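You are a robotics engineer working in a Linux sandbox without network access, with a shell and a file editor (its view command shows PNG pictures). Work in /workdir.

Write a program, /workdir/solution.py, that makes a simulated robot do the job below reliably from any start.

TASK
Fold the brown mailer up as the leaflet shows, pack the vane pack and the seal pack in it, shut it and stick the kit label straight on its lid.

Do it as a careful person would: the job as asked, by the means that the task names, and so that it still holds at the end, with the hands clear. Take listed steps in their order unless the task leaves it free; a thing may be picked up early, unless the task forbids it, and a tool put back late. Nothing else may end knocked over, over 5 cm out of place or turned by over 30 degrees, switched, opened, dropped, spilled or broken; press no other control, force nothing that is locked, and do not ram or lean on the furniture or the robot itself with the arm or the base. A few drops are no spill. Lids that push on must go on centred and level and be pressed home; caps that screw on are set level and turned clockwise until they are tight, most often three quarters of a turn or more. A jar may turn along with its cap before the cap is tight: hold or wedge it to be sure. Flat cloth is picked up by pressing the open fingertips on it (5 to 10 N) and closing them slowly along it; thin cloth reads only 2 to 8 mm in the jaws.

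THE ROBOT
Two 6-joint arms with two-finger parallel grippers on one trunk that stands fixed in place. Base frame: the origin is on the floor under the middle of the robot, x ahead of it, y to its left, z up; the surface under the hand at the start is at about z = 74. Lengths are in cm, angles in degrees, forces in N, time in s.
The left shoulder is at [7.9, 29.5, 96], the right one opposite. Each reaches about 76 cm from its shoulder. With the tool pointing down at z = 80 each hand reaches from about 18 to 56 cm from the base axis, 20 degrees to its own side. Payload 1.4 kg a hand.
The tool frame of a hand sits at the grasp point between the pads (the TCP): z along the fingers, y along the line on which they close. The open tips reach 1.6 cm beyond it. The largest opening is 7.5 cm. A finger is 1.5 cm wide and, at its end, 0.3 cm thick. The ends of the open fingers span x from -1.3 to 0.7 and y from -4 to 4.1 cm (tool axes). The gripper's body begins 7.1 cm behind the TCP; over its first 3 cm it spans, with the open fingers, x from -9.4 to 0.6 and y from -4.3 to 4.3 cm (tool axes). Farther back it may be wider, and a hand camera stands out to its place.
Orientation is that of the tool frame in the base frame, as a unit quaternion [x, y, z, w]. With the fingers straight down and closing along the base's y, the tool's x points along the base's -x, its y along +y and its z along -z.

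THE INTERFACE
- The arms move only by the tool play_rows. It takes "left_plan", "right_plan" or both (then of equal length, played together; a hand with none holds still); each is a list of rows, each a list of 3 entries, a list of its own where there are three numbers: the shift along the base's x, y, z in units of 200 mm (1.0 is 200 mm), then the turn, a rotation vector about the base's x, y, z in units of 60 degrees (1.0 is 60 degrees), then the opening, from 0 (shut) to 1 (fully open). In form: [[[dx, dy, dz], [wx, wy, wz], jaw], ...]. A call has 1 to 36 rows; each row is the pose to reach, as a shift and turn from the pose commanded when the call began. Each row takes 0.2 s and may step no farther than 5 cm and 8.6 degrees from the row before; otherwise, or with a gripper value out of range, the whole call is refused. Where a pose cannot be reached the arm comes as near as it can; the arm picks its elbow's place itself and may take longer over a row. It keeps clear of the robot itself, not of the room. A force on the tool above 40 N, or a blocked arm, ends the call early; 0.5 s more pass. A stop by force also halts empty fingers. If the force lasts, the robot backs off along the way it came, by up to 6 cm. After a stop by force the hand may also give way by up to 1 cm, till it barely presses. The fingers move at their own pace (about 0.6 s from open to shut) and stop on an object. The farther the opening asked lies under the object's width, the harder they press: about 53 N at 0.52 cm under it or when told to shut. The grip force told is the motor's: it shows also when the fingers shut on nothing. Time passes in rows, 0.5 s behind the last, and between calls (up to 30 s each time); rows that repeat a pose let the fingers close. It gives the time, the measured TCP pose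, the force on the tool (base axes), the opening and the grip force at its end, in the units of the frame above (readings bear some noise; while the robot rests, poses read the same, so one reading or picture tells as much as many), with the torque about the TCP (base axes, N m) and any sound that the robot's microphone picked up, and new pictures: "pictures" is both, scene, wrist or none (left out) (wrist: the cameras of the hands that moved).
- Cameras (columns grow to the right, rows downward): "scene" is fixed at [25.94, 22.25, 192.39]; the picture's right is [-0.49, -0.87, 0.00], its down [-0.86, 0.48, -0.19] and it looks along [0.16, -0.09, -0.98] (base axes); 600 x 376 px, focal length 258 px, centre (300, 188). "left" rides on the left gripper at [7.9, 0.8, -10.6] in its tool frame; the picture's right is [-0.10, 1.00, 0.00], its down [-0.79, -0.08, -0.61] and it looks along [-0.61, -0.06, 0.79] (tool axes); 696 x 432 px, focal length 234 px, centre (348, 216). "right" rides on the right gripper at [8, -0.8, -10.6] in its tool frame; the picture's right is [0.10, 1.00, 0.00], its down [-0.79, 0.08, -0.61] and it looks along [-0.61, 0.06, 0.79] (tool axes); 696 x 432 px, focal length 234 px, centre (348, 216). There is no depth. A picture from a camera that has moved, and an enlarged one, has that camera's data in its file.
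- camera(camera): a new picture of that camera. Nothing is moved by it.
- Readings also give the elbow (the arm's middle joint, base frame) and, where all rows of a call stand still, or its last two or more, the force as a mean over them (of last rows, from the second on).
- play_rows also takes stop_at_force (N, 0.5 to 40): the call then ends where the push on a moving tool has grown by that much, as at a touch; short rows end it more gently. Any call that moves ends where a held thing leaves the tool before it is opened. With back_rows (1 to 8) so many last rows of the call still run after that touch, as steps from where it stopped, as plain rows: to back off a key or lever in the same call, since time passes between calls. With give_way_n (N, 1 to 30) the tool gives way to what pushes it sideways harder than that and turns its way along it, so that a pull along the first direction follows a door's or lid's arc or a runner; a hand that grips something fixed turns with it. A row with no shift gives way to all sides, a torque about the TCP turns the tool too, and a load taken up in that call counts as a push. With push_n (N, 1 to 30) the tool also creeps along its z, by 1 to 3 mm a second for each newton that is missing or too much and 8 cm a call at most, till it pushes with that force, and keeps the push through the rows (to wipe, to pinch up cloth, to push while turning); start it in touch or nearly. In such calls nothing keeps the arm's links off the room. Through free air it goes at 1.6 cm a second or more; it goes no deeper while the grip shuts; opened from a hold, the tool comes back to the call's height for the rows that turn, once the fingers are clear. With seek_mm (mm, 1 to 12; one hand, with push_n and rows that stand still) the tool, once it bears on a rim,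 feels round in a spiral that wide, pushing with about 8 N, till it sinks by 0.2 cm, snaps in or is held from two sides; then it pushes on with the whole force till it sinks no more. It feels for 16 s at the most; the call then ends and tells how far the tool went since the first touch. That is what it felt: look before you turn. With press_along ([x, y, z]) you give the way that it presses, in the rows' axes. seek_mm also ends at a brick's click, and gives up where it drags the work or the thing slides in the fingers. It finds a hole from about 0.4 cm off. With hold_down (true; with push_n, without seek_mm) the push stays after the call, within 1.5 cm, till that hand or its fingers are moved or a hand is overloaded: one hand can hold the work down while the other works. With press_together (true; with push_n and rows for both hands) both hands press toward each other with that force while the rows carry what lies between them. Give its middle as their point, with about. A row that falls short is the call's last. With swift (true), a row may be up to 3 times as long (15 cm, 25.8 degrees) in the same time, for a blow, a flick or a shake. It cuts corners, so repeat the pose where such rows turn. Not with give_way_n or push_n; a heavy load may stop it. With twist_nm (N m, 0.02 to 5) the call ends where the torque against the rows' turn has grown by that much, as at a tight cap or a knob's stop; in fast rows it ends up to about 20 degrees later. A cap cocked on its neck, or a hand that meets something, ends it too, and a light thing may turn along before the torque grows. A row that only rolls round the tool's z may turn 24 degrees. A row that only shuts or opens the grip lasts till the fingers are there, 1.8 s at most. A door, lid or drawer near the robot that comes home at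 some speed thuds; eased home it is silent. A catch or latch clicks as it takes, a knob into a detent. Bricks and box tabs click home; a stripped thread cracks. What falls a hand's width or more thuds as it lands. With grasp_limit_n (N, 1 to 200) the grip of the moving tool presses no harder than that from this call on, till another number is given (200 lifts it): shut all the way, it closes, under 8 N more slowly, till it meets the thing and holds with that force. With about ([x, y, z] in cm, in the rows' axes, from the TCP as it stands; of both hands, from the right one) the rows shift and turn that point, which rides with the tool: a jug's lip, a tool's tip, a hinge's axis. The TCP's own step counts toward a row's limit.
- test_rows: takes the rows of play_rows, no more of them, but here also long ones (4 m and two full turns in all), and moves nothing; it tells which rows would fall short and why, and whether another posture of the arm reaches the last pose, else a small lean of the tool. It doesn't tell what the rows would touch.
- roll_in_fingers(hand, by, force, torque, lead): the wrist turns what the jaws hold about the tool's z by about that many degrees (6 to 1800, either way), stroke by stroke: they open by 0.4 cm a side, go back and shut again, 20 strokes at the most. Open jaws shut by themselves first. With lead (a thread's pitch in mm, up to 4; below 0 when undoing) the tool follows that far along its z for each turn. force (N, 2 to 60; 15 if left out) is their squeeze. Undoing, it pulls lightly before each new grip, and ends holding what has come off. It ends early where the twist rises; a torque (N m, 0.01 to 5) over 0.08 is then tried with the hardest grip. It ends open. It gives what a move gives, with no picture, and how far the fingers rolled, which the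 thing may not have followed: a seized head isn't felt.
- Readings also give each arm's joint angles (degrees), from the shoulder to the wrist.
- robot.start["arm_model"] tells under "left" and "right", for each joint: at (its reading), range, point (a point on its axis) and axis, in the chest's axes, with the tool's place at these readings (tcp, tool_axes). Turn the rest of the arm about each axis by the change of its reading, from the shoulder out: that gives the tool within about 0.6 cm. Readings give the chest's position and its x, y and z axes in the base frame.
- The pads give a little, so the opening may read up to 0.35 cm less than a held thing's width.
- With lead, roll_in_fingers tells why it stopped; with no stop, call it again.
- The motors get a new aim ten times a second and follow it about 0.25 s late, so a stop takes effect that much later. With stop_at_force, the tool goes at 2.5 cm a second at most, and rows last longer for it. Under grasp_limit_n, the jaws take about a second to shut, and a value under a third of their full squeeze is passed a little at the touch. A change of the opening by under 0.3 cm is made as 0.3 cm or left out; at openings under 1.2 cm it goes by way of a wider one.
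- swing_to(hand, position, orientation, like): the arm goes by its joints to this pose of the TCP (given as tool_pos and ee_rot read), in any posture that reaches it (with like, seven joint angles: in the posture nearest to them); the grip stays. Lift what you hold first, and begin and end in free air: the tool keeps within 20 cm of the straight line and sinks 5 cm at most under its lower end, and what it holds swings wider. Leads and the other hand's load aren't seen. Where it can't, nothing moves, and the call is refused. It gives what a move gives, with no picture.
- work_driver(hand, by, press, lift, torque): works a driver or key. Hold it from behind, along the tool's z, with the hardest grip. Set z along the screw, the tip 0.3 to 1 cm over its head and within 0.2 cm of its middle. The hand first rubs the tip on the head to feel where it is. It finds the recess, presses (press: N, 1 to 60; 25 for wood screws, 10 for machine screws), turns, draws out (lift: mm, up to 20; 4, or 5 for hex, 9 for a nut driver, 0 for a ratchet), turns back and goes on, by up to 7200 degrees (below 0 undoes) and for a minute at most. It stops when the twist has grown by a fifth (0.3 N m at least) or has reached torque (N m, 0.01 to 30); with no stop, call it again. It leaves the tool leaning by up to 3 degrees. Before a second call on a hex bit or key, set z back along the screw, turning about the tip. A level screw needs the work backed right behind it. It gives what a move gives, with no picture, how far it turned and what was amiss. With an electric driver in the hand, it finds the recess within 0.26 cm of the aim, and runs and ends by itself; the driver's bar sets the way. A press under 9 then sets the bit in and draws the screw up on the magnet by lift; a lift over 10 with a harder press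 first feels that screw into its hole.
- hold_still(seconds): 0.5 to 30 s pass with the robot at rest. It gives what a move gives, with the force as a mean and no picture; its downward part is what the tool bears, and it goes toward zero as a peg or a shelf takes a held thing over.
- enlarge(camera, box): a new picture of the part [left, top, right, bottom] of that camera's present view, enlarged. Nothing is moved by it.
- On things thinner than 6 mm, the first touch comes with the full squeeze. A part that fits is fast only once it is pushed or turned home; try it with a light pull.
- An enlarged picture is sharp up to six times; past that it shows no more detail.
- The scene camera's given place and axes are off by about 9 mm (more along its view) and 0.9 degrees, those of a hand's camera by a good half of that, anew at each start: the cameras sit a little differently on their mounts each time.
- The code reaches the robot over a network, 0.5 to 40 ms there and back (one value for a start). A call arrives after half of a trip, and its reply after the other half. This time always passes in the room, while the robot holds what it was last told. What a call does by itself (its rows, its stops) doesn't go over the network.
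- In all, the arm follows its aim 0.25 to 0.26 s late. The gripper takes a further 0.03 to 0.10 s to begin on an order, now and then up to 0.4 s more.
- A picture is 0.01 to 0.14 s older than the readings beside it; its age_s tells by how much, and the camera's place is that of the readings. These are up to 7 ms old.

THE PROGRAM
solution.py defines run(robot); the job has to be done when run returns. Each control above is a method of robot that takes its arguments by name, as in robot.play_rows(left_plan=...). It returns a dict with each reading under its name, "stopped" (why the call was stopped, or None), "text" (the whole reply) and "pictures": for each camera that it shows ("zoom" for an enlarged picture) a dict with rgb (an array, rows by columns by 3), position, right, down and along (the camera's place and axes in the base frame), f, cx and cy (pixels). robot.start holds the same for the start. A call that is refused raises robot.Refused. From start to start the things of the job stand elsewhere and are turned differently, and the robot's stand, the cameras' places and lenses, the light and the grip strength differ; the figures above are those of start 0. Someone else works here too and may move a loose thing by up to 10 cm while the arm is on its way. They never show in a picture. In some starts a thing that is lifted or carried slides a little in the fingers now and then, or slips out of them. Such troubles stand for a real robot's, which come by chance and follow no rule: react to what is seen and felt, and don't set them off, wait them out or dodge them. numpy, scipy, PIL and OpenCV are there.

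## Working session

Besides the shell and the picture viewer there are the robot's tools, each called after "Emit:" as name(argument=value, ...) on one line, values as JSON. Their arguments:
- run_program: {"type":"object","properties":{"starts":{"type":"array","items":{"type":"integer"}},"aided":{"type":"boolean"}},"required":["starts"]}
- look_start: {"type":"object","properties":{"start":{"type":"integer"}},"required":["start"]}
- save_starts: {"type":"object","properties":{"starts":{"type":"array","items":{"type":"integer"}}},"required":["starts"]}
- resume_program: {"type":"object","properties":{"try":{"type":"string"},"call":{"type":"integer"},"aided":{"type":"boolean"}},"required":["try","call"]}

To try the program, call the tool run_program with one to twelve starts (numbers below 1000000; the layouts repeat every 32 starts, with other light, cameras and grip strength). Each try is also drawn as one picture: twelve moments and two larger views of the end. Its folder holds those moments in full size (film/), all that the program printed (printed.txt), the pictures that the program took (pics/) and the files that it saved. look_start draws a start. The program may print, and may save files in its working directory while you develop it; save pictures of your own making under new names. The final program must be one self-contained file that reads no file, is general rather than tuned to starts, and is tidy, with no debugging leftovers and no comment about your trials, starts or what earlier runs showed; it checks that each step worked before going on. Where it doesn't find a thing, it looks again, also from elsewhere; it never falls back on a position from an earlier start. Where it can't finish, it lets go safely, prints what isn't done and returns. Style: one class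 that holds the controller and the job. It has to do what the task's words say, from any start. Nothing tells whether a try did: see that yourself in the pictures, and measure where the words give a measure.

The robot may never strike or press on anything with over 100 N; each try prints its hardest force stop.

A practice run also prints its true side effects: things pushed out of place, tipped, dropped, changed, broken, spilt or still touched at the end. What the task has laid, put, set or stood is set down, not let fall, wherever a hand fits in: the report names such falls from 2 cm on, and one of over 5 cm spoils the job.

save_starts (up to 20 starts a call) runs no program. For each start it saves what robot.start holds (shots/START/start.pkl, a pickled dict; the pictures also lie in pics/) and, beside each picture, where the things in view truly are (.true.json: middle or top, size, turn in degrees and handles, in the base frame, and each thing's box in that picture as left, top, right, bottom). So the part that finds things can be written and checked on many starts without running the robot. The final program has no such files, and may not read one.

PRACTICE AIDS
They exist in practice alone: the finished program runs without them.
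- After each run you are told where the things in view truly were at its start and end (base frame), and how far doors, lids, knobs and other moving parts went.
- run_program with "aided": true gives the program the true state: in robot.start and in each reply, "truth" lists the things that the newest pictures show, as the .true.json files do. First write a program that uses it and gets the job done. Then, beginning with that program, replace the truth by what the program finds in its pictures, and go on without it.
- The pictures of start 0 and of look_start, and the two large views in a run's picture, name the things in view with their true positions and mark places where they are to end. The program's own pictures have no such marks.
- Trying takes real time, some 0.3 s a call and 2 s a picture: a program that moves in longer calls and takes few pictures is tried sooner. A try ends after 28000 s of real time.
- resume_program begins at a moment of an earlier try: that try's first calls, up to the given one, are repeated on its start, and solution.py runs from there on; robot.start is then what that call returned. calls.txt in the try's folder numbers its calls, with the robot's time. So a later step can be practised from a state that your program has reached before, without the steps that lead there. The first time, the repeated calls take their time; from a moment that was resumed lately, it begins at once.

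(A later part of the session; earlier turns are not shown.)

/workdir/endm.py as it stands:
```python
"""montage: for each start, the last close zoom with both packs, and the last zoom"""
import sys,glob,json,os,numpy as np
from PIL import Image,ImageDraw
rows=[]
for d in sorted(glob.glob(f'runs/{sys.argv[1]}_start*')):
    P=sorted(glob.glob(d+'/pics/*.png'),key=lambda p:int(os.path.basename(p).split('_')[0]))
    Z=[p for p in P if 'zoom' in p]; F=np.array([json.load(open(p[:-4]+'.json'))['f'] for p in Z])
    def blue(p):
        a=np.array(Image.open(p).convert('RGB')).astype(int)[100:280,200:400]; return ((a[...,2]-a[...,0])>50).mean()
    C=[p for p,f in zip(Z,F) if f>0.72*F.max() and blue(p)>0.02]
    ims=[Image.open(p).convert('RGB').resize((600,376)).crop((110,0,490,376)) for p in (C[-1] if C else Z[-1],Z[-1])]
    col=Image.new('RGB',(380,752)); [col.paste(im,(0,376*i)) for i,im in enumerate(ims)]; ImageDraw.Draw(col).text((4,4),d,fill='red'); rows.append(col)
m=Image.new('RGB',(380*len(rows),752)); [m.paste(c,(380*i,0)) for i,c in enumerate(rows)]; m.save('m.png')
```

Emit:
run_program(starts=[257,226,231,239])

```text
start 257: the program ran to its end; ended at 1464 s after 681 calls; force stops 0; side effects: none; picture: runs/140_start257/film.png
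truly, at the start (base frame, cm): brown mailer middle [45.1, 13.5, 74.1], turned -56.0 degrees; vane pack middle [35.9, 47.2, 74.9], turned 18.0 degrees; brown mailer inside top [45.4, 13.7, 74.3], turned -56.0 degrees; seal pack middle [46.4, 50.1, 74.8], turned -76.0 degrees; kit label middle [37.8, -20.1, 81.5], turned -71.0 degrees; label feeder middle [40.9, -19.0, 77.7], turned -71.0 degrees; brown mailer left inner wall middle [33.7, 30.2, 74.1], turned to 0.0 degrees (shut 90.0, open 0.0); brown mailer left wall top middle [35.7, 27.2, 74.1], turned to 0.0 degrees (shut 90.0, open 0.0); brown mailer left outer wall middle [37.7, 24.3, 74.1], turned to 0.0 degrees (shut 90.0, open 0.0); brown mailer left back ear middle [45.8, 28.8, 74.1], turned to 0.0 degrees (shut 90.0, open 0.0); brown mailer left front ear middle [30.5, 18.3, 74.1], turned to -0.0 degrees (shut 90.0, open 0.0); brown mailer left lid wing middle [54.3, 33.2, 74.1], turned to 0.0 degrees (shut 90.0, open 0.0); brown mailer back wall middle [52.9, 18.8, 74.1], turned to -0.0 degrees (shut 90.0, open 0.0); brown mailer front wall middle [37.4, 8.2, 74.1], turned to 0.0 degrees (shut 90.0, open 0.0); brown mailer right front ear middle [44.4, -1.9, 74.1], turned to -0.0 degrees (shut 90.0, open 0.0); brown mailer lid middle [60.5, 24.0, 74.1], turned to -0.0 degrees (shut 90.0, open 0.0)
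truly, at the end (base frame, cm): brown mailer middle [42.9, 15.2, 74.1], turned -76.0 degrees; kit label middle [43.5, 13.5, 80.6], turned -76.0 degrees; brown mailer left wall top middle [40.6, 24.4, 80.6], turned to 94.4 degrees (shut 90.0, open 0.0); brown mailer left front ear middle [37.3, 23.6, 77.3], turned to 89.5 degrees (shut 90.0, open 0.0); brown mailer left outer wall middle [40.5, 24.7, 77.4], turned to 89.6 degrees (shut 90.0, open 0.0); brown mailer left inner wall middle [40.7, 24.0, 77.4], turned to 85.0 degrees (shut 90.0, open 0.0); brown mailer left lid wing middle [40.9, 23.3, 78.0], turned to 98.6 degrees (shut 90.0, open 0.0); label feeder middle [40.9, -19.0, 77.7], turned -71.0 degrees; brown mailer lid middle [42.9, 15.2, 80.4], turned to 91.1 degrees (shut 90.0, open 0.0); brown mailer front wall middle [36.9, 13.7, 77.4], turned to 89.2 degrees (shut 90.0, open 0.0); brown mailer tuck flap middle [37.2, 13.7, 77.3], turned to 88.5 degrees (shut 90.0, open 0.0); brown mailer back wall middle [48.8, 16.6, 77.4], turned to 91.1 degrees (shut 90.0, open 0.0); brown mailer right lid wing middle [44.9, 7.1, 78.0], turned to 98.6 degrees (shut 90.0, open 0.0); brown mailer right wall top middle [45.2, 5.9, 80.6], turned to 94.8 degrees (shut 90.0, open 0.0); brown mailer right inner wall middle [45.1, 6.3, 77.4], turned to 84.6 degrees (shut 90.0, open 0.0)
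truly, parts that move: brown mailer left inner wall turns from 90 (shut) to 0 (open) degrees: 0 at the start, -1.2 to 110.1 on the way, 85 at the end; brown mailer left wall top turns from 90 (shut) to 0 (open) degrees: 0 at the start, -0.1 to 120.5 on the way, 94.4 at the end; brown mailer left outer wall turns from 90 (shut) to 0 (open) degrees: 0 at the start, 0 to 90.4 on the way, 89.6 at the end; brown mailer left back ear turns from 90 (shut) to 0 (open) degrees: 0 at the start, -28.5 to 156.3 on the way, 89.6 at the end; brown mailer left front ear turns from 90 (shut) to 0 (open) degrees: -0 at the start, -27.9 to 172 on the way, 89.5 at the end; brown mailer left lid wing turns from 90 (shut) to 0 (open) degrees: 0 at the start, 0 to 172 on the way, 98.6 at the end; brown mailer back wall turns from 90 (shut) to 0 (open) degrees: -0 at the start, -0.1 to 147.2 on the way, 91.1 at the end; brown mailer front wall turns from 90 (shut) to 0 (open) degrees: 0 at the start, -0.1 to 146.9 on the way, 89.2 at the end

start 226: the program ran to its end; ended at 1472 s after 733 calls; force stops 0; side effects: none; picture: runs/140_start226/film.png
truly, at the start (base frame, cm): brown mailer middle [34.1, 1.3, 74.1], turned -71.0 degrees; vane pack middle [30.5, 42.8, 74.9], turned -9.0 degrees; brown mailer inside top [34.4, 1.4, 74.3], turned -71.0 degrees; seal pack middle [33.1, 32.8, 74.8], turned 112.0 degrees; kit label middle [36.0, -33.1, 81.5], turned -69.0 degrees; brown mailer right front ear middle [29.3, -13.3, 74.1], turned to -0.0 degrees (shut 90.0, open 0.0); brown mailer right outer wall middle [38.4, -11.1, 74.1], turned to 0.0 degrees (shut 90.0, open 0.0); brown mailer right wall top middle [39.5, -14.5, 74.1], turned to 0.0 degrees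 (shut 90.0, open 0.0); brown mailer front wall middle [25.2, -1.8, 74.1], turned to 0.0 degrees (shut 90.0, open 0.0); brown mailer right inner wall middle [40.7, -17.8, 74.1], turned to 0.0 degrees (shut 90.0, open 0.0); brown mailer right back ear middle [46.8, -7.2, 74.1], turned to 0.0 degrees (shut 90.0, open 0.0); brown mailer back wall middle [43.0, 4.4, 74.1], turned to -0.0 degrees (shut 90.0, open 0.0); brown mailer left wall top middle [28.6, 17.0, 74.1], turned to 0.0 degrees (shut 90.0, open 0.0); brown mailer left inner wall middle [27.4, 20.4, 74.1], turned to 0.0 degrees (shut 90.0, open 0.0); brown mailer left outer wall middle [29.8, 13.7, 74.1], turned to 0.0 degrees (shut 90.0, open 0.0); label feeder middle [39.1, -31.9, 77.7], turned -69.0 degrees
truly, at the end (base frame, cm): kit label middle [43.8, 7.3, 80.6], turned -61.0 degrees; label feeder middle [39.1, -32.0, 77.7], turned -69.0 degrees; brown mailer left wall top middle [38.0, 17.3, 80.6], turned to 94.1 degrees (shut 90.0, open 0.0); brown mailer left outer wall middle [37.9, 17.6, 77.4], turned to 89.6 degrees (shut 90.0, open 0.0); brown mailer left inner wall middle [38.2, 17.0, 77.4], turned to 85.2 degrees (shut 90.0, open 0.0); brown mailer left lid wing middle [38.7, 16.3, 78.0], turned to 98.7 degrees (shut 90.0, open 0.0); brown mailer lid middle [42.7, 9.0, 80.4], turned to 91.0 degrees (shut 90.0, open 0.0); brown mailer back wall middle [48.0, 12.0, 77.4], turned to 91.2 degrees (shut 90.0, open 0.0); brown mailer tuck flap middle [37.6, 6.1, 77.3], turned to 88.6 degrees (shut 90.0, open 0.0); brown mailer front wall middle [37.3, 6.0, 77.4], turned to 89.2 degrees (shut 90.0, open 0.0)
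truly, parts that move: brown mailer right front ear turns from 90 (shut) to 0 (open) degrees: -0 at the start, -52.9 to 172 on the way, 89.6 at the end; brown mailer right outer wall turns from 90 (shut) to 0 (open) degrees: 0 at the start, 0 to 90.4 on the way, 89.6 at the end; brown mailer right wall top turns from 90 (shut) to 0 (open) degrees: 0 at the start, 0 to 125.2 on the way, 93.9 at the end; brown mailer front wall turns from 90 (shut) to 0 (open) degrees: 0 at the start, 0 to 153.3 on the way, 89.2 at the end; brown mailer right inner wall turns from 90 (shut) to 0 (open) degrees: 0 at the start, -1.2 to 109.3 on the way, 85.5 at the end; brown mailer right back ear turns from 90 (shut) to 0 (open) degrees: 0 at the start, -39.6 to 152.5 on the way, 89.6 at the end; brown mailer back wall turns from 90 (shut) to 0 (open) degrees: -0 at the start, -0 to 149.7 on the way, 91.2 at the end; brown mailer left wall top turns from 90 (shut) to 0 (open) degrees: 0 at the start, 0 to 120.8 on the way, 94.1 at the end

start 231: the program ran to its end; ended at 1350 s after 679 calls; force stops 0; side effects: none; picture: runs/140_start231/film.png
truly, at the start (base frame, cm): brown mailer middle [47.1, -5.3, 74.1], turned -39.0 degrees; vane pack middle [31.1, 20.5, 74.9], turned -42.0 degrees; brown mailer inside top [47.3, -5.0, 74.3], turned -39.0 degrees; seal pack middle [37.2, 34.2, 74.8], turned -23.0 degrees; kit label middle [49.5, -36.8, 81.5], turned -78.0 degrees; brown mailer front wall middle [41.2, -12.6, 74.1], turned to 0.0 degrees (shut 90.0, open 0.0); brown mailer left front ear middle [31.7, -4.7, 74.1], turned to -0.0 degrees (shut 90.0, open 0.0); brown mailer right front ear middle [50.7, -20.2, 74.1], turned to -0.0 degrees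 (shut 90.0, open 0.0); brown mailer left inner wall middle [31.4, 7.5, 74.1], turned to 0.0 degrees (shut 90.0, open 0.0); brown mailer left wall top middle [34.2, 5.2, 74.1], turned to 0.0 degrees (shut 90.0, open 0.0); brown mailer left outer wall middle [36.9, 3.0, 74.1], turned to 0.0 degrees (shut 90.0, open 0.0); label feeder middle [52.7, -36.1, 77.7], turned -78.0 degrees; brown mailer left back ear middle [43.5, 9.6, 74.1], turned to 0.0 degrees (shut 90.0, open 0.0); brown mailer right outer wall middle [57.2, -13.6, 74.1], turned to 0.0 degrees (shut 90.0, open 0.0); brown mailer right wall top middle [60.0, -15.9, 74.1], turned to 0.0 degrees (shut 90.0, open 0.0); brown mailer left lid wing middle [50.3, 16.2, 74.1], turned to 0.0 degrees (shut 90.0, open 0.0)
truly, at the end (base frame, cm): brown mailer middle [42.4, 8.8, 74.1], turned -33.0 degrees; kit label middle [43.8, 8.1, 80.6], turned -33.0 degrees; label feeder middle [52.7, -36.1, 77.7], turned -78.0 degrees; brown mailer left wall top middle [34.4, 14.0, 80.6], turned to 94.7 degrees (shut 90.0, open 0.0); brown mailer left outer wall middle [34.1, 14.2, 77.4], turned to 89.6 degrees (shut 90.0, open 0.0); brown mailer left inner wall middle [34.7, 13.8, 77.4], turned to 84.6 degrees (shut 90.0, open 0.0); brown mailer left lid wing middle [35.4, 13.4, 78.0], turned to 98.9 degrees (shut 90.0, open 0.0); brown mailer left front ear middle [32.6, 11.2, 77.3], turned to 89.6 degrees (shut 90.0, open 0.0); brown mailer back wall middle [45.7, 13.9, 77.4], turned to 91.2 degrees (shut 90.0, open 0.0); brown mailer lid middle [42.4, 8.9, 80.4], turned to 91.0 degrees (shut 90.0, open 0.0)
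truly, parts that move: brown mailer front wall turns from 90 (shut) to 0 (open) degrees: 0 at the start, 0 to 150.2 on the way, 89.2 at the end; brown mailer left front ear turns from 90 (shut) to 0 (open) degrees: -0 at the start, -42 to 172 on the way, 89.6 at the end; brown mailer right front ear turns from 90 (shut) to 0 (open) degrees: -0 at the start, -42 to 172 on the way, 89.6 at the end; brown mailer left inner wall turns from 90 (shut) to 0 (open) degrees: 0 at the start, -1.4 to 104.9 on the way, 84.6 at the end; brown mailer left wall top turns from 90 (shut) to 0 (open) degrees: 0 at the start, 0 to 123 on the way, 94.7 at the end; brown mailer left outer wall turns from 90 (shut) to 0 (open) degrees: 0 at the start, 0 to 90.4 on the way, 89.6 at the end; brown mailer left back ear turns from 90 (shut) to 0 (open) degrees: 0 at the start, -45.6 to 154.6 on the way, 89.6 at the end; brown mailer right outer wall turns from 90 (shut) to 0 (open) degrees: 0 at the start, 0 to 90.4 on the way, 89.6 at the end

start 239: the program ran to its end; ended at 1863 s after 936 calls; force stops 0; side effects: none; picture: runs/140_start239/film.png
truly, at the start (base frame, cm): brown mailer middle [37.9, 6.2, 74.1], turned -164.0 degrees; vane pack middle [36.6, 42.5, 74.9], turned 104.0 degrees; brown mailer inside top [38.0, 5.9, 74.3], turned -164.0 degrees; seal pack middle [58.6, 24.3, 74.8], turned 58.0 degrees; kit label middle [44.2, -32.0, 81.5], turned -90.0 degrees; brown mailer right back ear middle [28.7, -6.1, 74.1], turned to 0.0 degrees (shut 90.0, open 0.0); brown mailer right lid wing middle [32.4, -14.8, 74.1], turned to 0.0 degrees (shut 90.0, open 0.0); brown mailer back wall middle [40.5, -2.8, 74.1], turned to -0.0 degrees (shut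 90.0, open 0.0); brown mailer lid middle [43.1, -11.7, 74.1], turned to -0.0 degrees (shut 90.0, open 0.0); brown mailer right outer wall middle [25.3, 2.6, 74.1], turned to 0.0 degrees (shut 90.0, open 0.0); brown mailer right wall top middle [21.9, 1.6, 74.1], turned to 0.0 degrees (shut 90.0, open 0.0); brown mailer right inner wall middle [18.5, 0.6, 74.1], turned to 0.0 degrees (shut 90.0, open 0.0); brown mailer tuck flap middle [45.5, -20.2, 74.1], turned to -0.0 degrees (shut 90.0, open 0.0); brown mailer front wall middle [35.3, 15.2, 74.1], turned to 0.0 degrees (shut 90.0, open 0.0); brown mailer right front ear middle [23.6, 11.8, 74.1], turned to -0.0 degrees (shut 90.0, open 0.0); brown mailer left lid wing middle [53.8, -8.7, 74.1], turned to 0.0 degrees (shut 90.0, open 0.0)
truly, at the end (base frame, cm): kit label middle [43.1, 7.7, 80.6], turned -63.0 degrees; label feeder middle [47.5, -32.0, 77.7], turned -90.0 degrees; brown mailer left wall top middle [38.2, 17.6, 80.6], turned to 94.3 degrees (shut 90.0, open 0.0); brown mailer left outer wall middle [38.0, 17.9, 77.4], turned to 89.6 degrees (shut 90.0, open 0.0); brown mailer left inner wall middle [38.3, 17.3, 77.4], turned to 85.1 degrees (shut 90.0, open 0.0); brown mailer left lid wing middle [38.7, 16.6, 78.0], turned to 98.8 degrees (shut 90.0, open 0.0); brown mailer lid middle [42.5, 9.2, 80.4], turned to 91.1 degrees (shut 90.0, open 0.0); brown mailer back wall middle [47.9, 11.9, 77.4], turned to 91.2 degrees (shut 90.0, open 0.0); brown mailer tuck flap middle [37.2, 6.5, 77.3], turned to 88.6 degrees (shut 90.0, open 0.0); brown mailer front wall middle [36.9, 6.4, 77.4], turned to 89.2 degrees (shut 90.0, open 0.0)
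truly, parts that move: brown mailer right back ear turns from 90 (shut) to 0 (open) degrees: 0 at the start, -32.3 to 153.6 on the way, 89.6 at the end; brown mailer right lid wing turns from 90 (shut) to 0 (open) degrees: 0 at the start, 0 to 172 on the way, 99 at the end; brown mailer back wall turns from 90 (shut) to 0 (open) degrees: -0 at the start, -0.1 to 148 on the way, 91.2 at the end; brown mailer lid turns from 90 (shut) to 0 (open) degrees: -0 at the start, -41.3 to 91.5 on the way, 91.1 at the end; brown mailer right outer wall turns from 90 (shut) to 0 (open) degrees: 0 at the start, 0 to 90.4 on the way, 89.6 at the end; brown mailer right wall top turns from 90 (shut) to 0 (open) degrees: 0 at the start, -0.6 to 116.7 on the way, 94.2 at the end; brown mailer right inner wall turns from 90 (shut) to 0 (open) degrees: 0 at the start, -0.9 to 108.3 on the way, 85.1 at the end; brown mailer tuck flap turns from 90 (shut) to 0 (open) degrees: -0 at the start, -0 to 115.2 on the way, 88.6 at the end
Trouble with raising the back wall: the mailer does not follow the fingers.
```

```bash
cd /workdir; R=$(ls runs | tail -1 | cut -c1-3); echo $R; python endm.py $R
```

```text
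140
```

View /workdir/m.png

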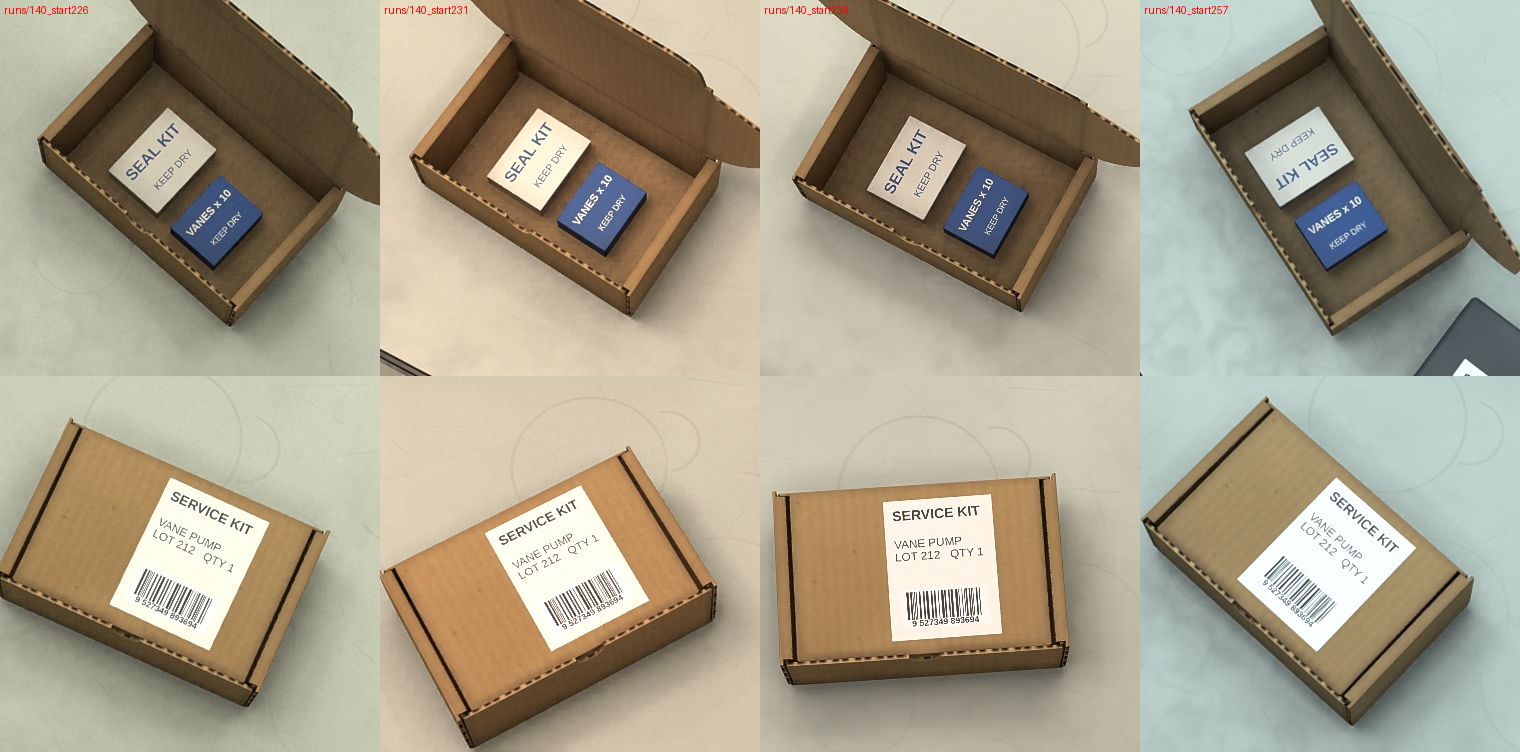

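```bash
cd /workdir; cmp solution.py /tmp/solution_140.py && echo same; grep -n "print(\|open(\|# \|debug\|note(\|truth\|pickle\|import " solution.py | cut -c1-170; grep -c "^class " solution.py; tail -8 solution.py
```

```text
same
6:import re
7:from collections import namedtuple
8:from contextlib import suppress
9:from copy import deepcopy
10:from functools import partial
11:from itertools import product
13:import cv2
14:import numpy as np
15:from scipy.ndimage import distance_transform_edt, map_coordinates, minimum_filter
16:from scipy.sparse.csgraph import dijkstra
17:from scipy.spatial import KDTree
18:from scipy.spatial.transform import Rotation
35:# The arm: links from the shoulder outward, joint limits, stiffness (N m / rad) and the lag by friction.
47:# Balls (x, y, z, radius; tool axes) that enclose a finger and the rest of a hand.
52:# A place for a hand: TCP, tool axes, opening (0 to 1) and the force that the fingertip exerts.
55:# A panel of the flat blank: the panel it hangs on, a point of its crease, the direction from the
56:# crease to its free edge, and its outline.
90:# Points round the lower and the upper face of each panel, equally many for each.
95:# Where a fingertip can take the card along (right half): near a panel's corner the table rubs least.
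98:# How a hand may stand on such a spot: its roll, how far its lean points aside of its shoulder, and that lean.
101:# The mailer's usual places (x, y, yaw) for the work on its back, on its front and sides, and on its flap.
104:# The searches round a usual place, a coarse one and, for a tight table, a fine and wider one: the shifts (x, y, yaw)
105:# to try, how much more ease a farther place has to give, and the ease that is enough.
109:# For the front (-1) and back (1) ears: some angles, and at each the hand's roll, its lean outward and to the back.
149:        # What is estimated from pictures: the box's (x, y, yaw), each crease's angle, the scene camera's
150:        # error, and for each arm its joint offsets, base shift and camera error, and that camera's tilt when parked.
160:        # The cameras, the one first that sees the work from above: a low scene camera leaves that to the left hand.
177:    # ------------------------------------------------------------------ kinematics
255:    # ------------------------------------------------------------------ readings and poses
311:    # ------------------------------------------------------------------ motion
492:    # ------------------------------------------------------------------ cameras
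558:    # ------------------------------------------------------------------ the model of the mailer
805:    # ------------------------------------------------------------------ the other things
947:    # ------------------------------------------------------------------ sliding the mailer
1155:    # ------------------------------------------------------------------ the packs
1196:                # Glare can hide a pack from the hand: it is gripped unseen only if found at the same place again.
1277:    # ------------------------------------------------------------------ folding
1662:    # ------------------------------------------------------------------ shutting the lid
1757:    # ------------------------------------------------------------------ the label
1923:    # ------------------------------------------------------------------ the job
1950:                print(f'Trouble with {what}: {trouble}.')
1991:            print(f'Not done: {self.undone}, and all after it ({trouble}).')
1
            print(f'Not done: {self.undone}, and all after it ({trouble}).')
            self.back_off()
        with suppress(*self.troubles):
            self.park()


def run(robot):
    MailerJob(robot).work()
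```

Emit:
run_program(starts=[229,234,237,243])

```text
start 229: the program ran to its end; ended at 1437 s after 735 calls; force stops 0; side effects: none; picture: runs/141_start229/film.png
truly, at the start (base frame, cm): brown mailer middle [38.9, -1.4, 74.1], turned -93.0 degrees; vane pack middle [37.3, 35.7, 74.9], turned -81.0 degrees; brown mailer inside top [39.3, -1.4, 74.3], turned -93.0 degrees; seal pack middle [53.7, 22.4, 74.8], turned 74.0 degrees; kit label middle [55.7, -31.2, 81.5], turned -119.0 degrees; brown mailer right front ear middle [29.1, -13.2, 74.1], turned to -0.0 degrees (shut 90.0, open 0.0); brown mailer right outer wall middle [38.3, -14.4, 74.1], turned to 0.0 degrees (shut 90.0, open 0.0); brown mailer right wall top middle [38.2, -18.0, 74.1], turned to 0.0 degrees (shut 90.0, open 0.0); brown mailer left front ear middle [30.2, 11.3, 74.1], turned to -0.0 degrees (shut 90.0, open 0.0); brown mailer right inner wall middle [38.0, -21.5, 74.1], turned to 0.0 degrees (shut 90.0, open 0.0); brown mailer front wall middle [29.6, -0.9, 74.1], turned to 0.0 degrees (shut 90.0, open 0.0); brown mailer left wall top middle [39.7, 15.3, 74.1], turned to 0.0 degrees (shut 90.0, open 0.0); brown mailer left inner wall middle [39.8, 18.8, 74.1], turned to 0.0 degrees (shut 90.0, open 0.0); brown mailer left outer wall middle [39.5, 11.7, 74.1], turned to 0.0 degrees (shut 90.0, open 0.0); brown mailer right back ear middle [47.6, -14.0, 74.1], turned to 0.0 degrees (shut 90.0, open 0.0); brown mailer back wall middle [48.3, -1.8, 74.1], turned to -0.0 degrees (shut 90.0, open 0.0)
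truly, at the end (base frame, cm): brown mailer middle [42.9, 9.3, 74.1], turned -15.0 degrees; kit label middle [44.5, 8.7, 80.6], turned -15.0 degrees; brown mailer left wall top middle [33.7, 11.7, 80.6], turned to 94.8 degrees (shut 90.0, open 0.0); label feeder middle [58.6, -32.8, 77.7], turned -119.0 degrees; brown mailer left outer wall middle [33.4, 11.8, 77.4], turned to 89.6 degrees (shut 90.0, open 0.0); brown mailer left lid wing middle [34.9, 11.5, 78.0], turned to 98.4 degrees (shut 90.0, open 0.0); brown mailer left inner wall middle [34.1, 11.6, 77.4], turned to 84.6 degrees (shut 90.0, open 0.0); brown mailer back wall middle [44.5, 15.2, 77.4], turned to 91.1 degrees (shut 90.0, open 0.0); brown mailer lid middle [42.9, 9.4, 80.4], turned to 91.1 degrees (shut 90.0, open 0.0)
truly, parts that move: brown mailer right front ear turns from 90 (shut) to 0 (open) degrees: -0 at the start, -40.1 to 172 on the way, 89.6 at the end; brown mailer right outer wall turns from 90 (shut) to 0 (open) degrees: 0 at the start, 0 to 90.4 on the way, 89.6 at the end; brown mailer right wall top turns from 90 (shut) to 0 (open) degrees: 0 at the start, -0.1 to 117.6 on the way, 93.7 at the end; brown mailer left front ear turns from 90 (shut) to 0 (open) degrees: -0 at the start, -40.1 to 172 on the way, 89.6 at the end; brown mailer right inner wall turns from 90 (shut) to 0 (open) degrees: 0 at the start, -0.7 to 109.5 on the way, 85.7 at the end; brown mailer front wall turns from 90 (shut) to 0 (open) degrees: 0 at the start, 0 to 149.8 on the way, 89.3 at the end; brown mailer left wall top turns from 90 (shut) to 0 (open) degrees: 0 at the start, 0 to 119.7 on the way, 94.8 at the end; brown mailer left inner wall turns from 90 (shut) to 0 (open) degrees: 0 at the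 start, -1.3 to 106.8 on the way, 84.6 at the end

start 234: the program ran to its end; ended at 1370 s after 699 calls; force stops 0; side effects: none; picture: runs/141_start234/film.png
truly, at the start (base frame, cm): brown mailer middle [46.4, -2.4, 74.1], turned 102.0 degrees; vane pack middle [33.3, 27.0, 74.9], turned 134.0 degrees; brown mailer inside top [46.0, -2.5, 74.3], turned 102.0 degrees; seal pack middle [59.0, 37.4, 74.8], turned -146.0 degrees; kit label middle [51.3, -32.4, 81.5], turned -91.0 degrees; brown mailer lid middle [28.2, -6.5, 74.1], turned to -0.0 degrees (shut 90.0, open 0.0); brown mailer tuck flap middle [19.5, -8.4, 74.1], turned to -0.0 degrees (shut 90.0, open 0.0); brown mailer left lid wing middle [30.5, -17.3, 74.1], turned to 0.0 degrees (shut 90.0, open 0.0); brown mailer back wall middle [37.2, -4.5, 74.1], turned to -0.0 degrees (shut 90.0, open 0.0); brown mailer right lid wing middle [25.7, 4.4, 74.1], turned to 0.0 degrees (shut 90.0, open 0.0); brown mailer right back ear middle [34.7, 7.5, 74.1], turned to 0.0 degrees (shut 90.0, open 0.0); brown mailer left back ear middle [40.0, -16.4, 74.1], turned to 0.0 degrees (shut 90.0, open 0.0); brown mailer right inner wall middle [42.0, 17.3, 74.1], turned to 0.0 degrees (shut 90.0, open 0.0); brown mailer right wall top middle [42.8, 13.9, 74.1], turned to 0.0 degrees (shut 90.0, open 0.0); brown mailer right outer wall middle [43.6, 10.4, 74.1], turned to 0.0 degrees (shut 90.0, open 0.0); brown mailer left outer wall middle [49.2, -15.2, 74.1], turned to 0.0 degrees (shut 90.0, open 0.0)
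truly, at the end (base frame, cm): brown mailer middle [43.5, 9.6, 74.1], turned -53.0 degrees; kit label middle [44.6, 8.1, 80.6], turned -54.0 degrees; brown mailer left wall top middle [37.8, 17.2, 80.6], turned to 94.5 degrees (shut 90.0, open 0.0); brown mailer left outer wall middle [37.6, 17.5, 77.4], turned to 89.6 degrees (shut 90.0, open 0.0); brown mailer left inner wall middle [38.0, 16.9, 77.4], turned to 84.9 degrees (shut 90.0, open 0.0); brown mailer left lid wing middle [38.5, 16.3, 78.0], turned to 98.7 degrees (shut 90.0, open 0.0); label feeder middle [54.6, -32.4, 77.7], turned -91.0 degrees; brown mailer lid middle [43.5, 9.6, 80.4], turned to 91.0 degrees (shut 90.0, open 0.0); brown mailer back wall middle [48.3, 13.2, 77.4], turned to 91.2 degrees (shut 90.0, open 0.0); brown mailer tuck flap middle [38.8, 6.1, 77.3], turned to 88.6 degrees (shut 90.0, open 0.0); brown mailer front wall middle [38.5, 5.9, 77.4], turned to 89.2 degrees (shut 90.0, open 0.0)
truly, parts that move: brown mailer lid turns from 90 (shut) to 0 (open) degrees: -0 at the start, -43.3 to 91.5 on the way, 91 at the end; brown mailer tuck flap turns from 90 (shut) to 0 (open) degrees: -0 at the start, -0 to 115.2 on the way, 88.6 at the end; brown mailer left lid wing turns from 90 (shut) to 0 (open) degrees: 0 at the start, 0 to 172 on the way, 98.7 at the end; brown mailer back wall turns from 90 (shut) to 0 (open) degrees: -0 at the start, -0 to 150.1 on the way, 91.2 at the end; brown mailer right lid wing turns from 90 (shut) to 0 (open) degrees: 0 at the start, -1.5 to 172 on the way, 98.8 at the end; brown mailer right back ear turns from 90 (shut) to 0 (open) degrees: 0 at the start, -41.2 to 159.6 on the way, 89.6 at the end; brown mailer left back ear turns from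 90 (shut) to 0 (open) degrees: 0 at the start, -41.2 to 151.8 on the way, 89.6 at the end; brown mailer right inner wall turns from 90 (shut) to 0 (open) degrees: 0 at the start, -1 to 103.6 on the way, 84.7 at the end

start 237: the program ran to its end; ended at 1620 s after 803 calls; force stops 0; side effects: none; picture: runs/141_start237/film.png
truly, at the start (base frame, cm): brown mailer middle [29.0, 14.0, 74.1], turned -84.0 degrees; vane pack middle [50.4, 36.4, 74.9], turned 33.0 degrees; brown mailer inside top [29.4, 14.0, 74.3], turned -84.0 degrees; seal pack middle [38.8, 51.7, 74.8], turned -45.0 degrees; kit label middle [56.1, -12.7, 81.5], turned -81.0 degrees; brown mailer right outer wall middle [30.5, 1.0, 74.1], turned to 0.0 degrees (shut 90.0, open 0.0); brown mailer right front ear middle [21.1, 0.8, 74.1], turned to -0.0 degrees (shut 90.0, open 0.0); brown mailer right wall top middle [30.8, -2.6, 74.1], turned to 0.0 degrees (shut 90.0, open 0.0); brown mailer right inner wall middle [31.2, -6.1, 74.1], turned to 0.0 degrees (shut 90.0, open 0.0); brown mailer front wall middle [19.7, 13.0, 74.1], turned to 0.0 degrees (shut 90.0, open 0.0); brown mailer right back ear middle [39.6, 2.8, 74.1], turned to 0.0 degrees (shut 90.0, open 0.0); brown mailer left inner wall middle [26.8, 34.1, 74.1], turned to 0.0 degrees (shut 90.0, open 0.0); brown mailer back wall middle [38.4, 15.0, 74.1], turned to -0.0 degrees (shut 90.0, open 0.0); brown mailer left wall top middle [27.2, 30.6, 74.1], turned to 0.0 degrees (shut 90.0, open 0.0); brown mailer left back ear middle [36.9, 27.2, 74.1], turned to 0.0 degrees (shut 90.0, open 0.0); brown mailer left outer wall middle [27.6, 27.0, 74.1], turned to 0.0 degrees (shut 90.0, open 0.0)
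truly, at the end (base frame, cm): brown mailer middle [42.6, 8.5, 74.1], turned -10.0 degrees; kit label middle [44.6, 8.1, 80.6], turned -12.0 degrees; brown mailer left wall top middle [33.2, 10.2, 80.6], turned to 94.0 degrees (shut 90.0, open 0.0); brown mailer back wall middle [43.7, 14.5, 77.4], turned to 91.1 degrees (shut 90.0, open 0.0); brown mailer left outer wall middle [32.9, 10.3, 77.4], turned to 89.6 degrees (shut 90.0, open 0.0); brown mailer left lid wing middle [34.4, 10.1, 78.0], turned to 98.4 degrees (shut 90.0, open 0.0); brown mailer left inner wall middle [33.6, 10.2, 77.4], turned to 85.4 degrees (shut 90.0, open 0.0); brown mailer lid middle [42.6, 8.6, 80.4], turned to 91.1 degrees (shut 90.0, open 0.0)
truly, parts that move: brown mailer right outer wall turns from 90 (shut) to 0 (open) degrees: 0 at the start, -0.1 to 90.4 on the way, 89.6 at the end; brown mailer right front ear turns from 90 (shut) to 0 (open) degrees: -0 at the start, -56 to 172 on the way, 89.5 at the end; brown mailer right wall top turns from 90 (shut) to 0 (open) degrees: 0 at the start, -0.1 to 117.7 on the way, 93.5 at the end; brown mailer right inner wall turns from 90 (shut) to 0 (open) degrees: 0 at the start, -1 to 107.8 on the way, 85.8 at the end; brown mailer front wall turns from 90 (shut) to 0 (open) degrees: 0 at the start, -0.1 to 154.2 on the way, 89.2 at the end; brown mailer right back ear turns from 90 (shut) to 0 (open) degrees: 0 at the start, -38.1 to 158.8 on the way, 89.6 at the end; brown mailer left inner wall turns from 90 (shut) to 0 (open) degrees: 0 at the start, -1 to 105.3 on the way, 85.4 at the end; brown mailer back wall turns from 90 (shut) to 0 (open) degrees: -0 at the start, -0.1 to 149.3 on the way, 91.1 at the end

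start 243: the program ran to its end; ended at 1478 s after 745 calls; force stops 0; side effects: none; picture: runs/141_start243/film.png
truly, at the start (base frame, cm): brown mailer middle [42.7, 1.8, 74.1], turned 40.0 degrees; vane pack middle [50.1, 40.8, 74.9], turned 171.0 degrees; brown mailer inside top [42.5, 2.1, 74.3], turned 40.0 degrees; seal pack middle [37.5, 45.3, 74.8], turned -24.0 degrees; kit label middle [38.5, -24.1, 81.5], turned -75.0 degrees; brown mailer tuck flap middle [25.2, 23.0, 74.1], turned to -0.0 degrees (shut 90.0, open 0.0); label feeder middle [41.6, -23.2, 77.7], turned -75.0 degrees; brown mailer lid middle [30.9, 16.2, 74.1], turned to -0.0 degrees (shut 90.0, open 0.0); brown mailer right lid wing middle [39.4, 23.3, 74.1], turned to 0.0 degrees (shut 90.0, open 0.0); brown mailer back wall middle [36.7, 9.1, 74.1], turned to -0.0 degrees (shut 90.0, open 0.0); brown mailer left lid wing middle [22.2, 9.1, 74.1], turned to 0.0 degrees (shut 90.0, open 0.0); brown mailer right back ear middle [46.3, 16.7, 74.1], turned to 0.0 degrees (shut 90.0, open 0.0); brown mailer left back ear middle [27.4, 1.1, 74.1], turned to 0.0 degrees (shut 90.0, open 0.0); brown mailer left front ear middle [39.2, -13.1, 74.1], turned to -0.0 degrees (shut 90.0, open 0.0); brown mailer right outer wall middle [52.8, 10.1, 74.1], turned to 0.0 degrees (shut 90.0, open 0.0); brown mailer right wall top middle [55.6, 12.4, 74.1], turned to 0.0 degrees (shut 90.0, open 0.0)
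truly, at the end (base frame, cm): brown mailer middle [40.4, 13.8, 74.1], turned -67.0 degrees; kit label middle [40.9, 12.3, 80.6], turned -65.0 degrees; brown mailer left wall top middle [36.7, 22.5, 80.6], turned to 94.0 degrees (shut 90.0, open 0.0); brown mailer left outer wall middle [36.6, 22.8, 77.4], turned to 89.6 degrees (shut 90.0, open 0.0); brown mailer left inner wall middle [36.8, 22.2, 77.4], turned to 85.3 degrees (shut 90.0, open 0.0); brown mailer left lid wing middle [37.2, 21.4, 78.0], turned to 98.8 degrees (shut 90.0, open 0.0); label feeder middle [41.6, -23.2, 77.7], turned -75.0 degrees; brown mailer lid middle [40.5, 13.8, 80.4], turned to 91.0 degrees (shut 90.0, open 0.0); brown mailer back wall middle [46.0, 16.1, 77.4], turned to 91.2 degrees (shut 90.0, open 0.0); brown mailer front wall middle [34.7, 11.3, 77.4], turned to 89.2 degrees (shut 90.0, open 0.0); brown mailer tuck flap middle [35.0, 11.4, 77.3], turned to 88.6 degrees (shut 90.0, open 0.0); brown mailer right lid wing middle [43.7, 6.1, 78.0], turned to 98.9 degrees (shut 90.0, open 0.0); brown mailer right wall top middle [44.2, 5.0, 80.6], turned to 94.3 degrees (shut 90.0, open 0.0)
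truly, parts that move: brown mailer tuck flap turns from 90 (shut) to 0 (open) degrees: -0 at the start, -0 to 115.2 on the way, 88.6 at the end; brown mailer lid turns from 90 (shut) to 0 (open) degrees: -0 at the start, -42.9 to 91.4 on the way, 91 at the end; brown mailer right lid wing turns from 90 (shut) to 0 (open) degrees: 0 at the start, -0.6 to 172 on the way, 98.9 at the end; brown mailer back wall turns from 90 (shut) to 0 (open) degrees: -0 at the start, -0.1 to 149.4 on the way, 91.2 at the end; brown mailer left lid wing turns from 90 (shut) to 0 (open) degrees: 0 at the start, -1.3 to 172 on the way, 98.8 at the end; brown mailer right back ear turns from 90 (shut) to 0 (open) degrees: 0 at the start, -38.7 to 160.1 on the way, 89.6 at the end; brown mailer left back ear turns from 90 (shut) to 0 (open) degrees: 0 at the start, -38.7 to 152.6 on the way, 89.6 at the end; brown mailer left front ear turns from 90 (shut) to 0 (open) degrees: -0 at the start, -55.6 to 172 on the way, 89.5 at the end
```

```bash
cd /workdir; R=$(ls runs | tail -1 | cut -c1-3); echo $R; python endm.py $R; cmp solution.py /tmp/solution_140.py && echo same
```

```text
141
same
```

View /workdir/m.png

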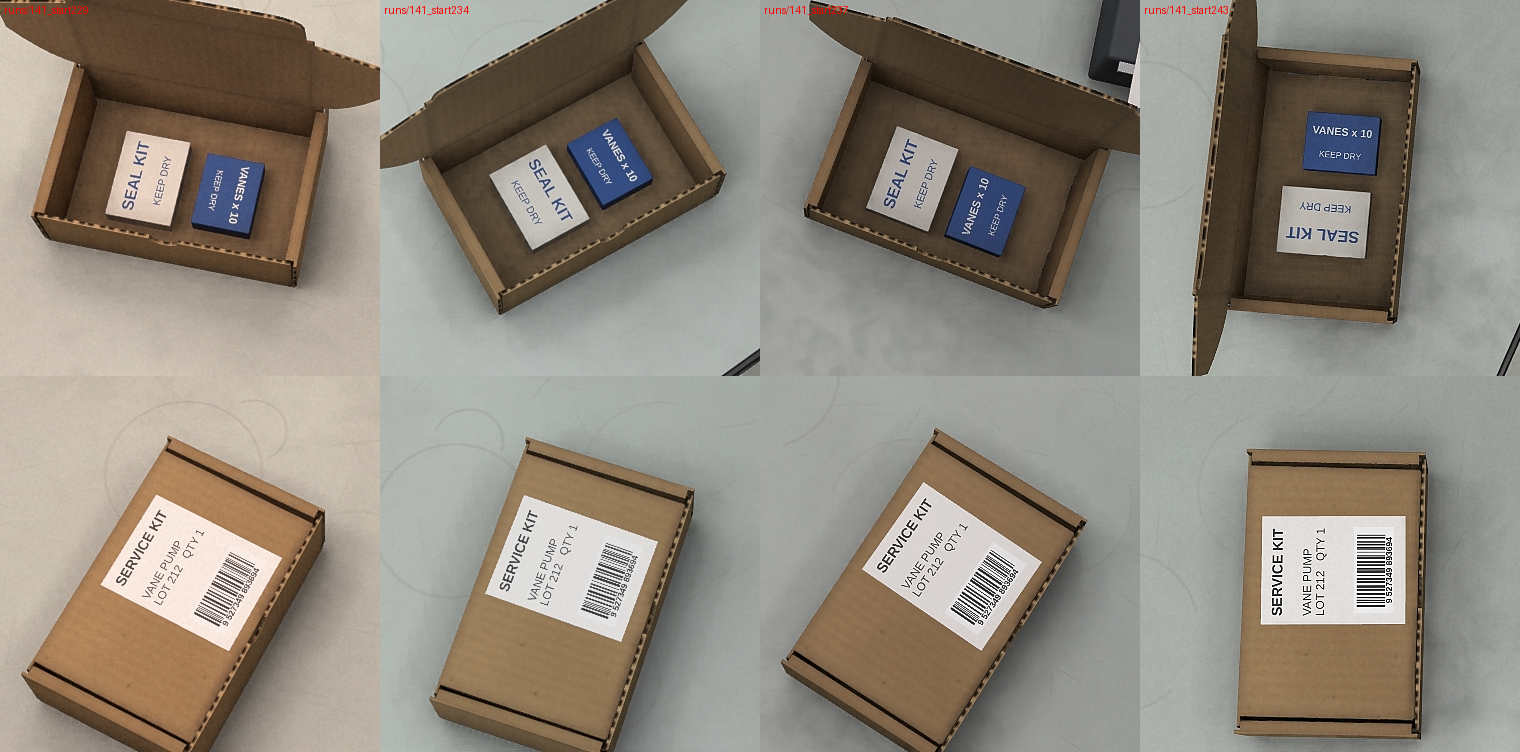

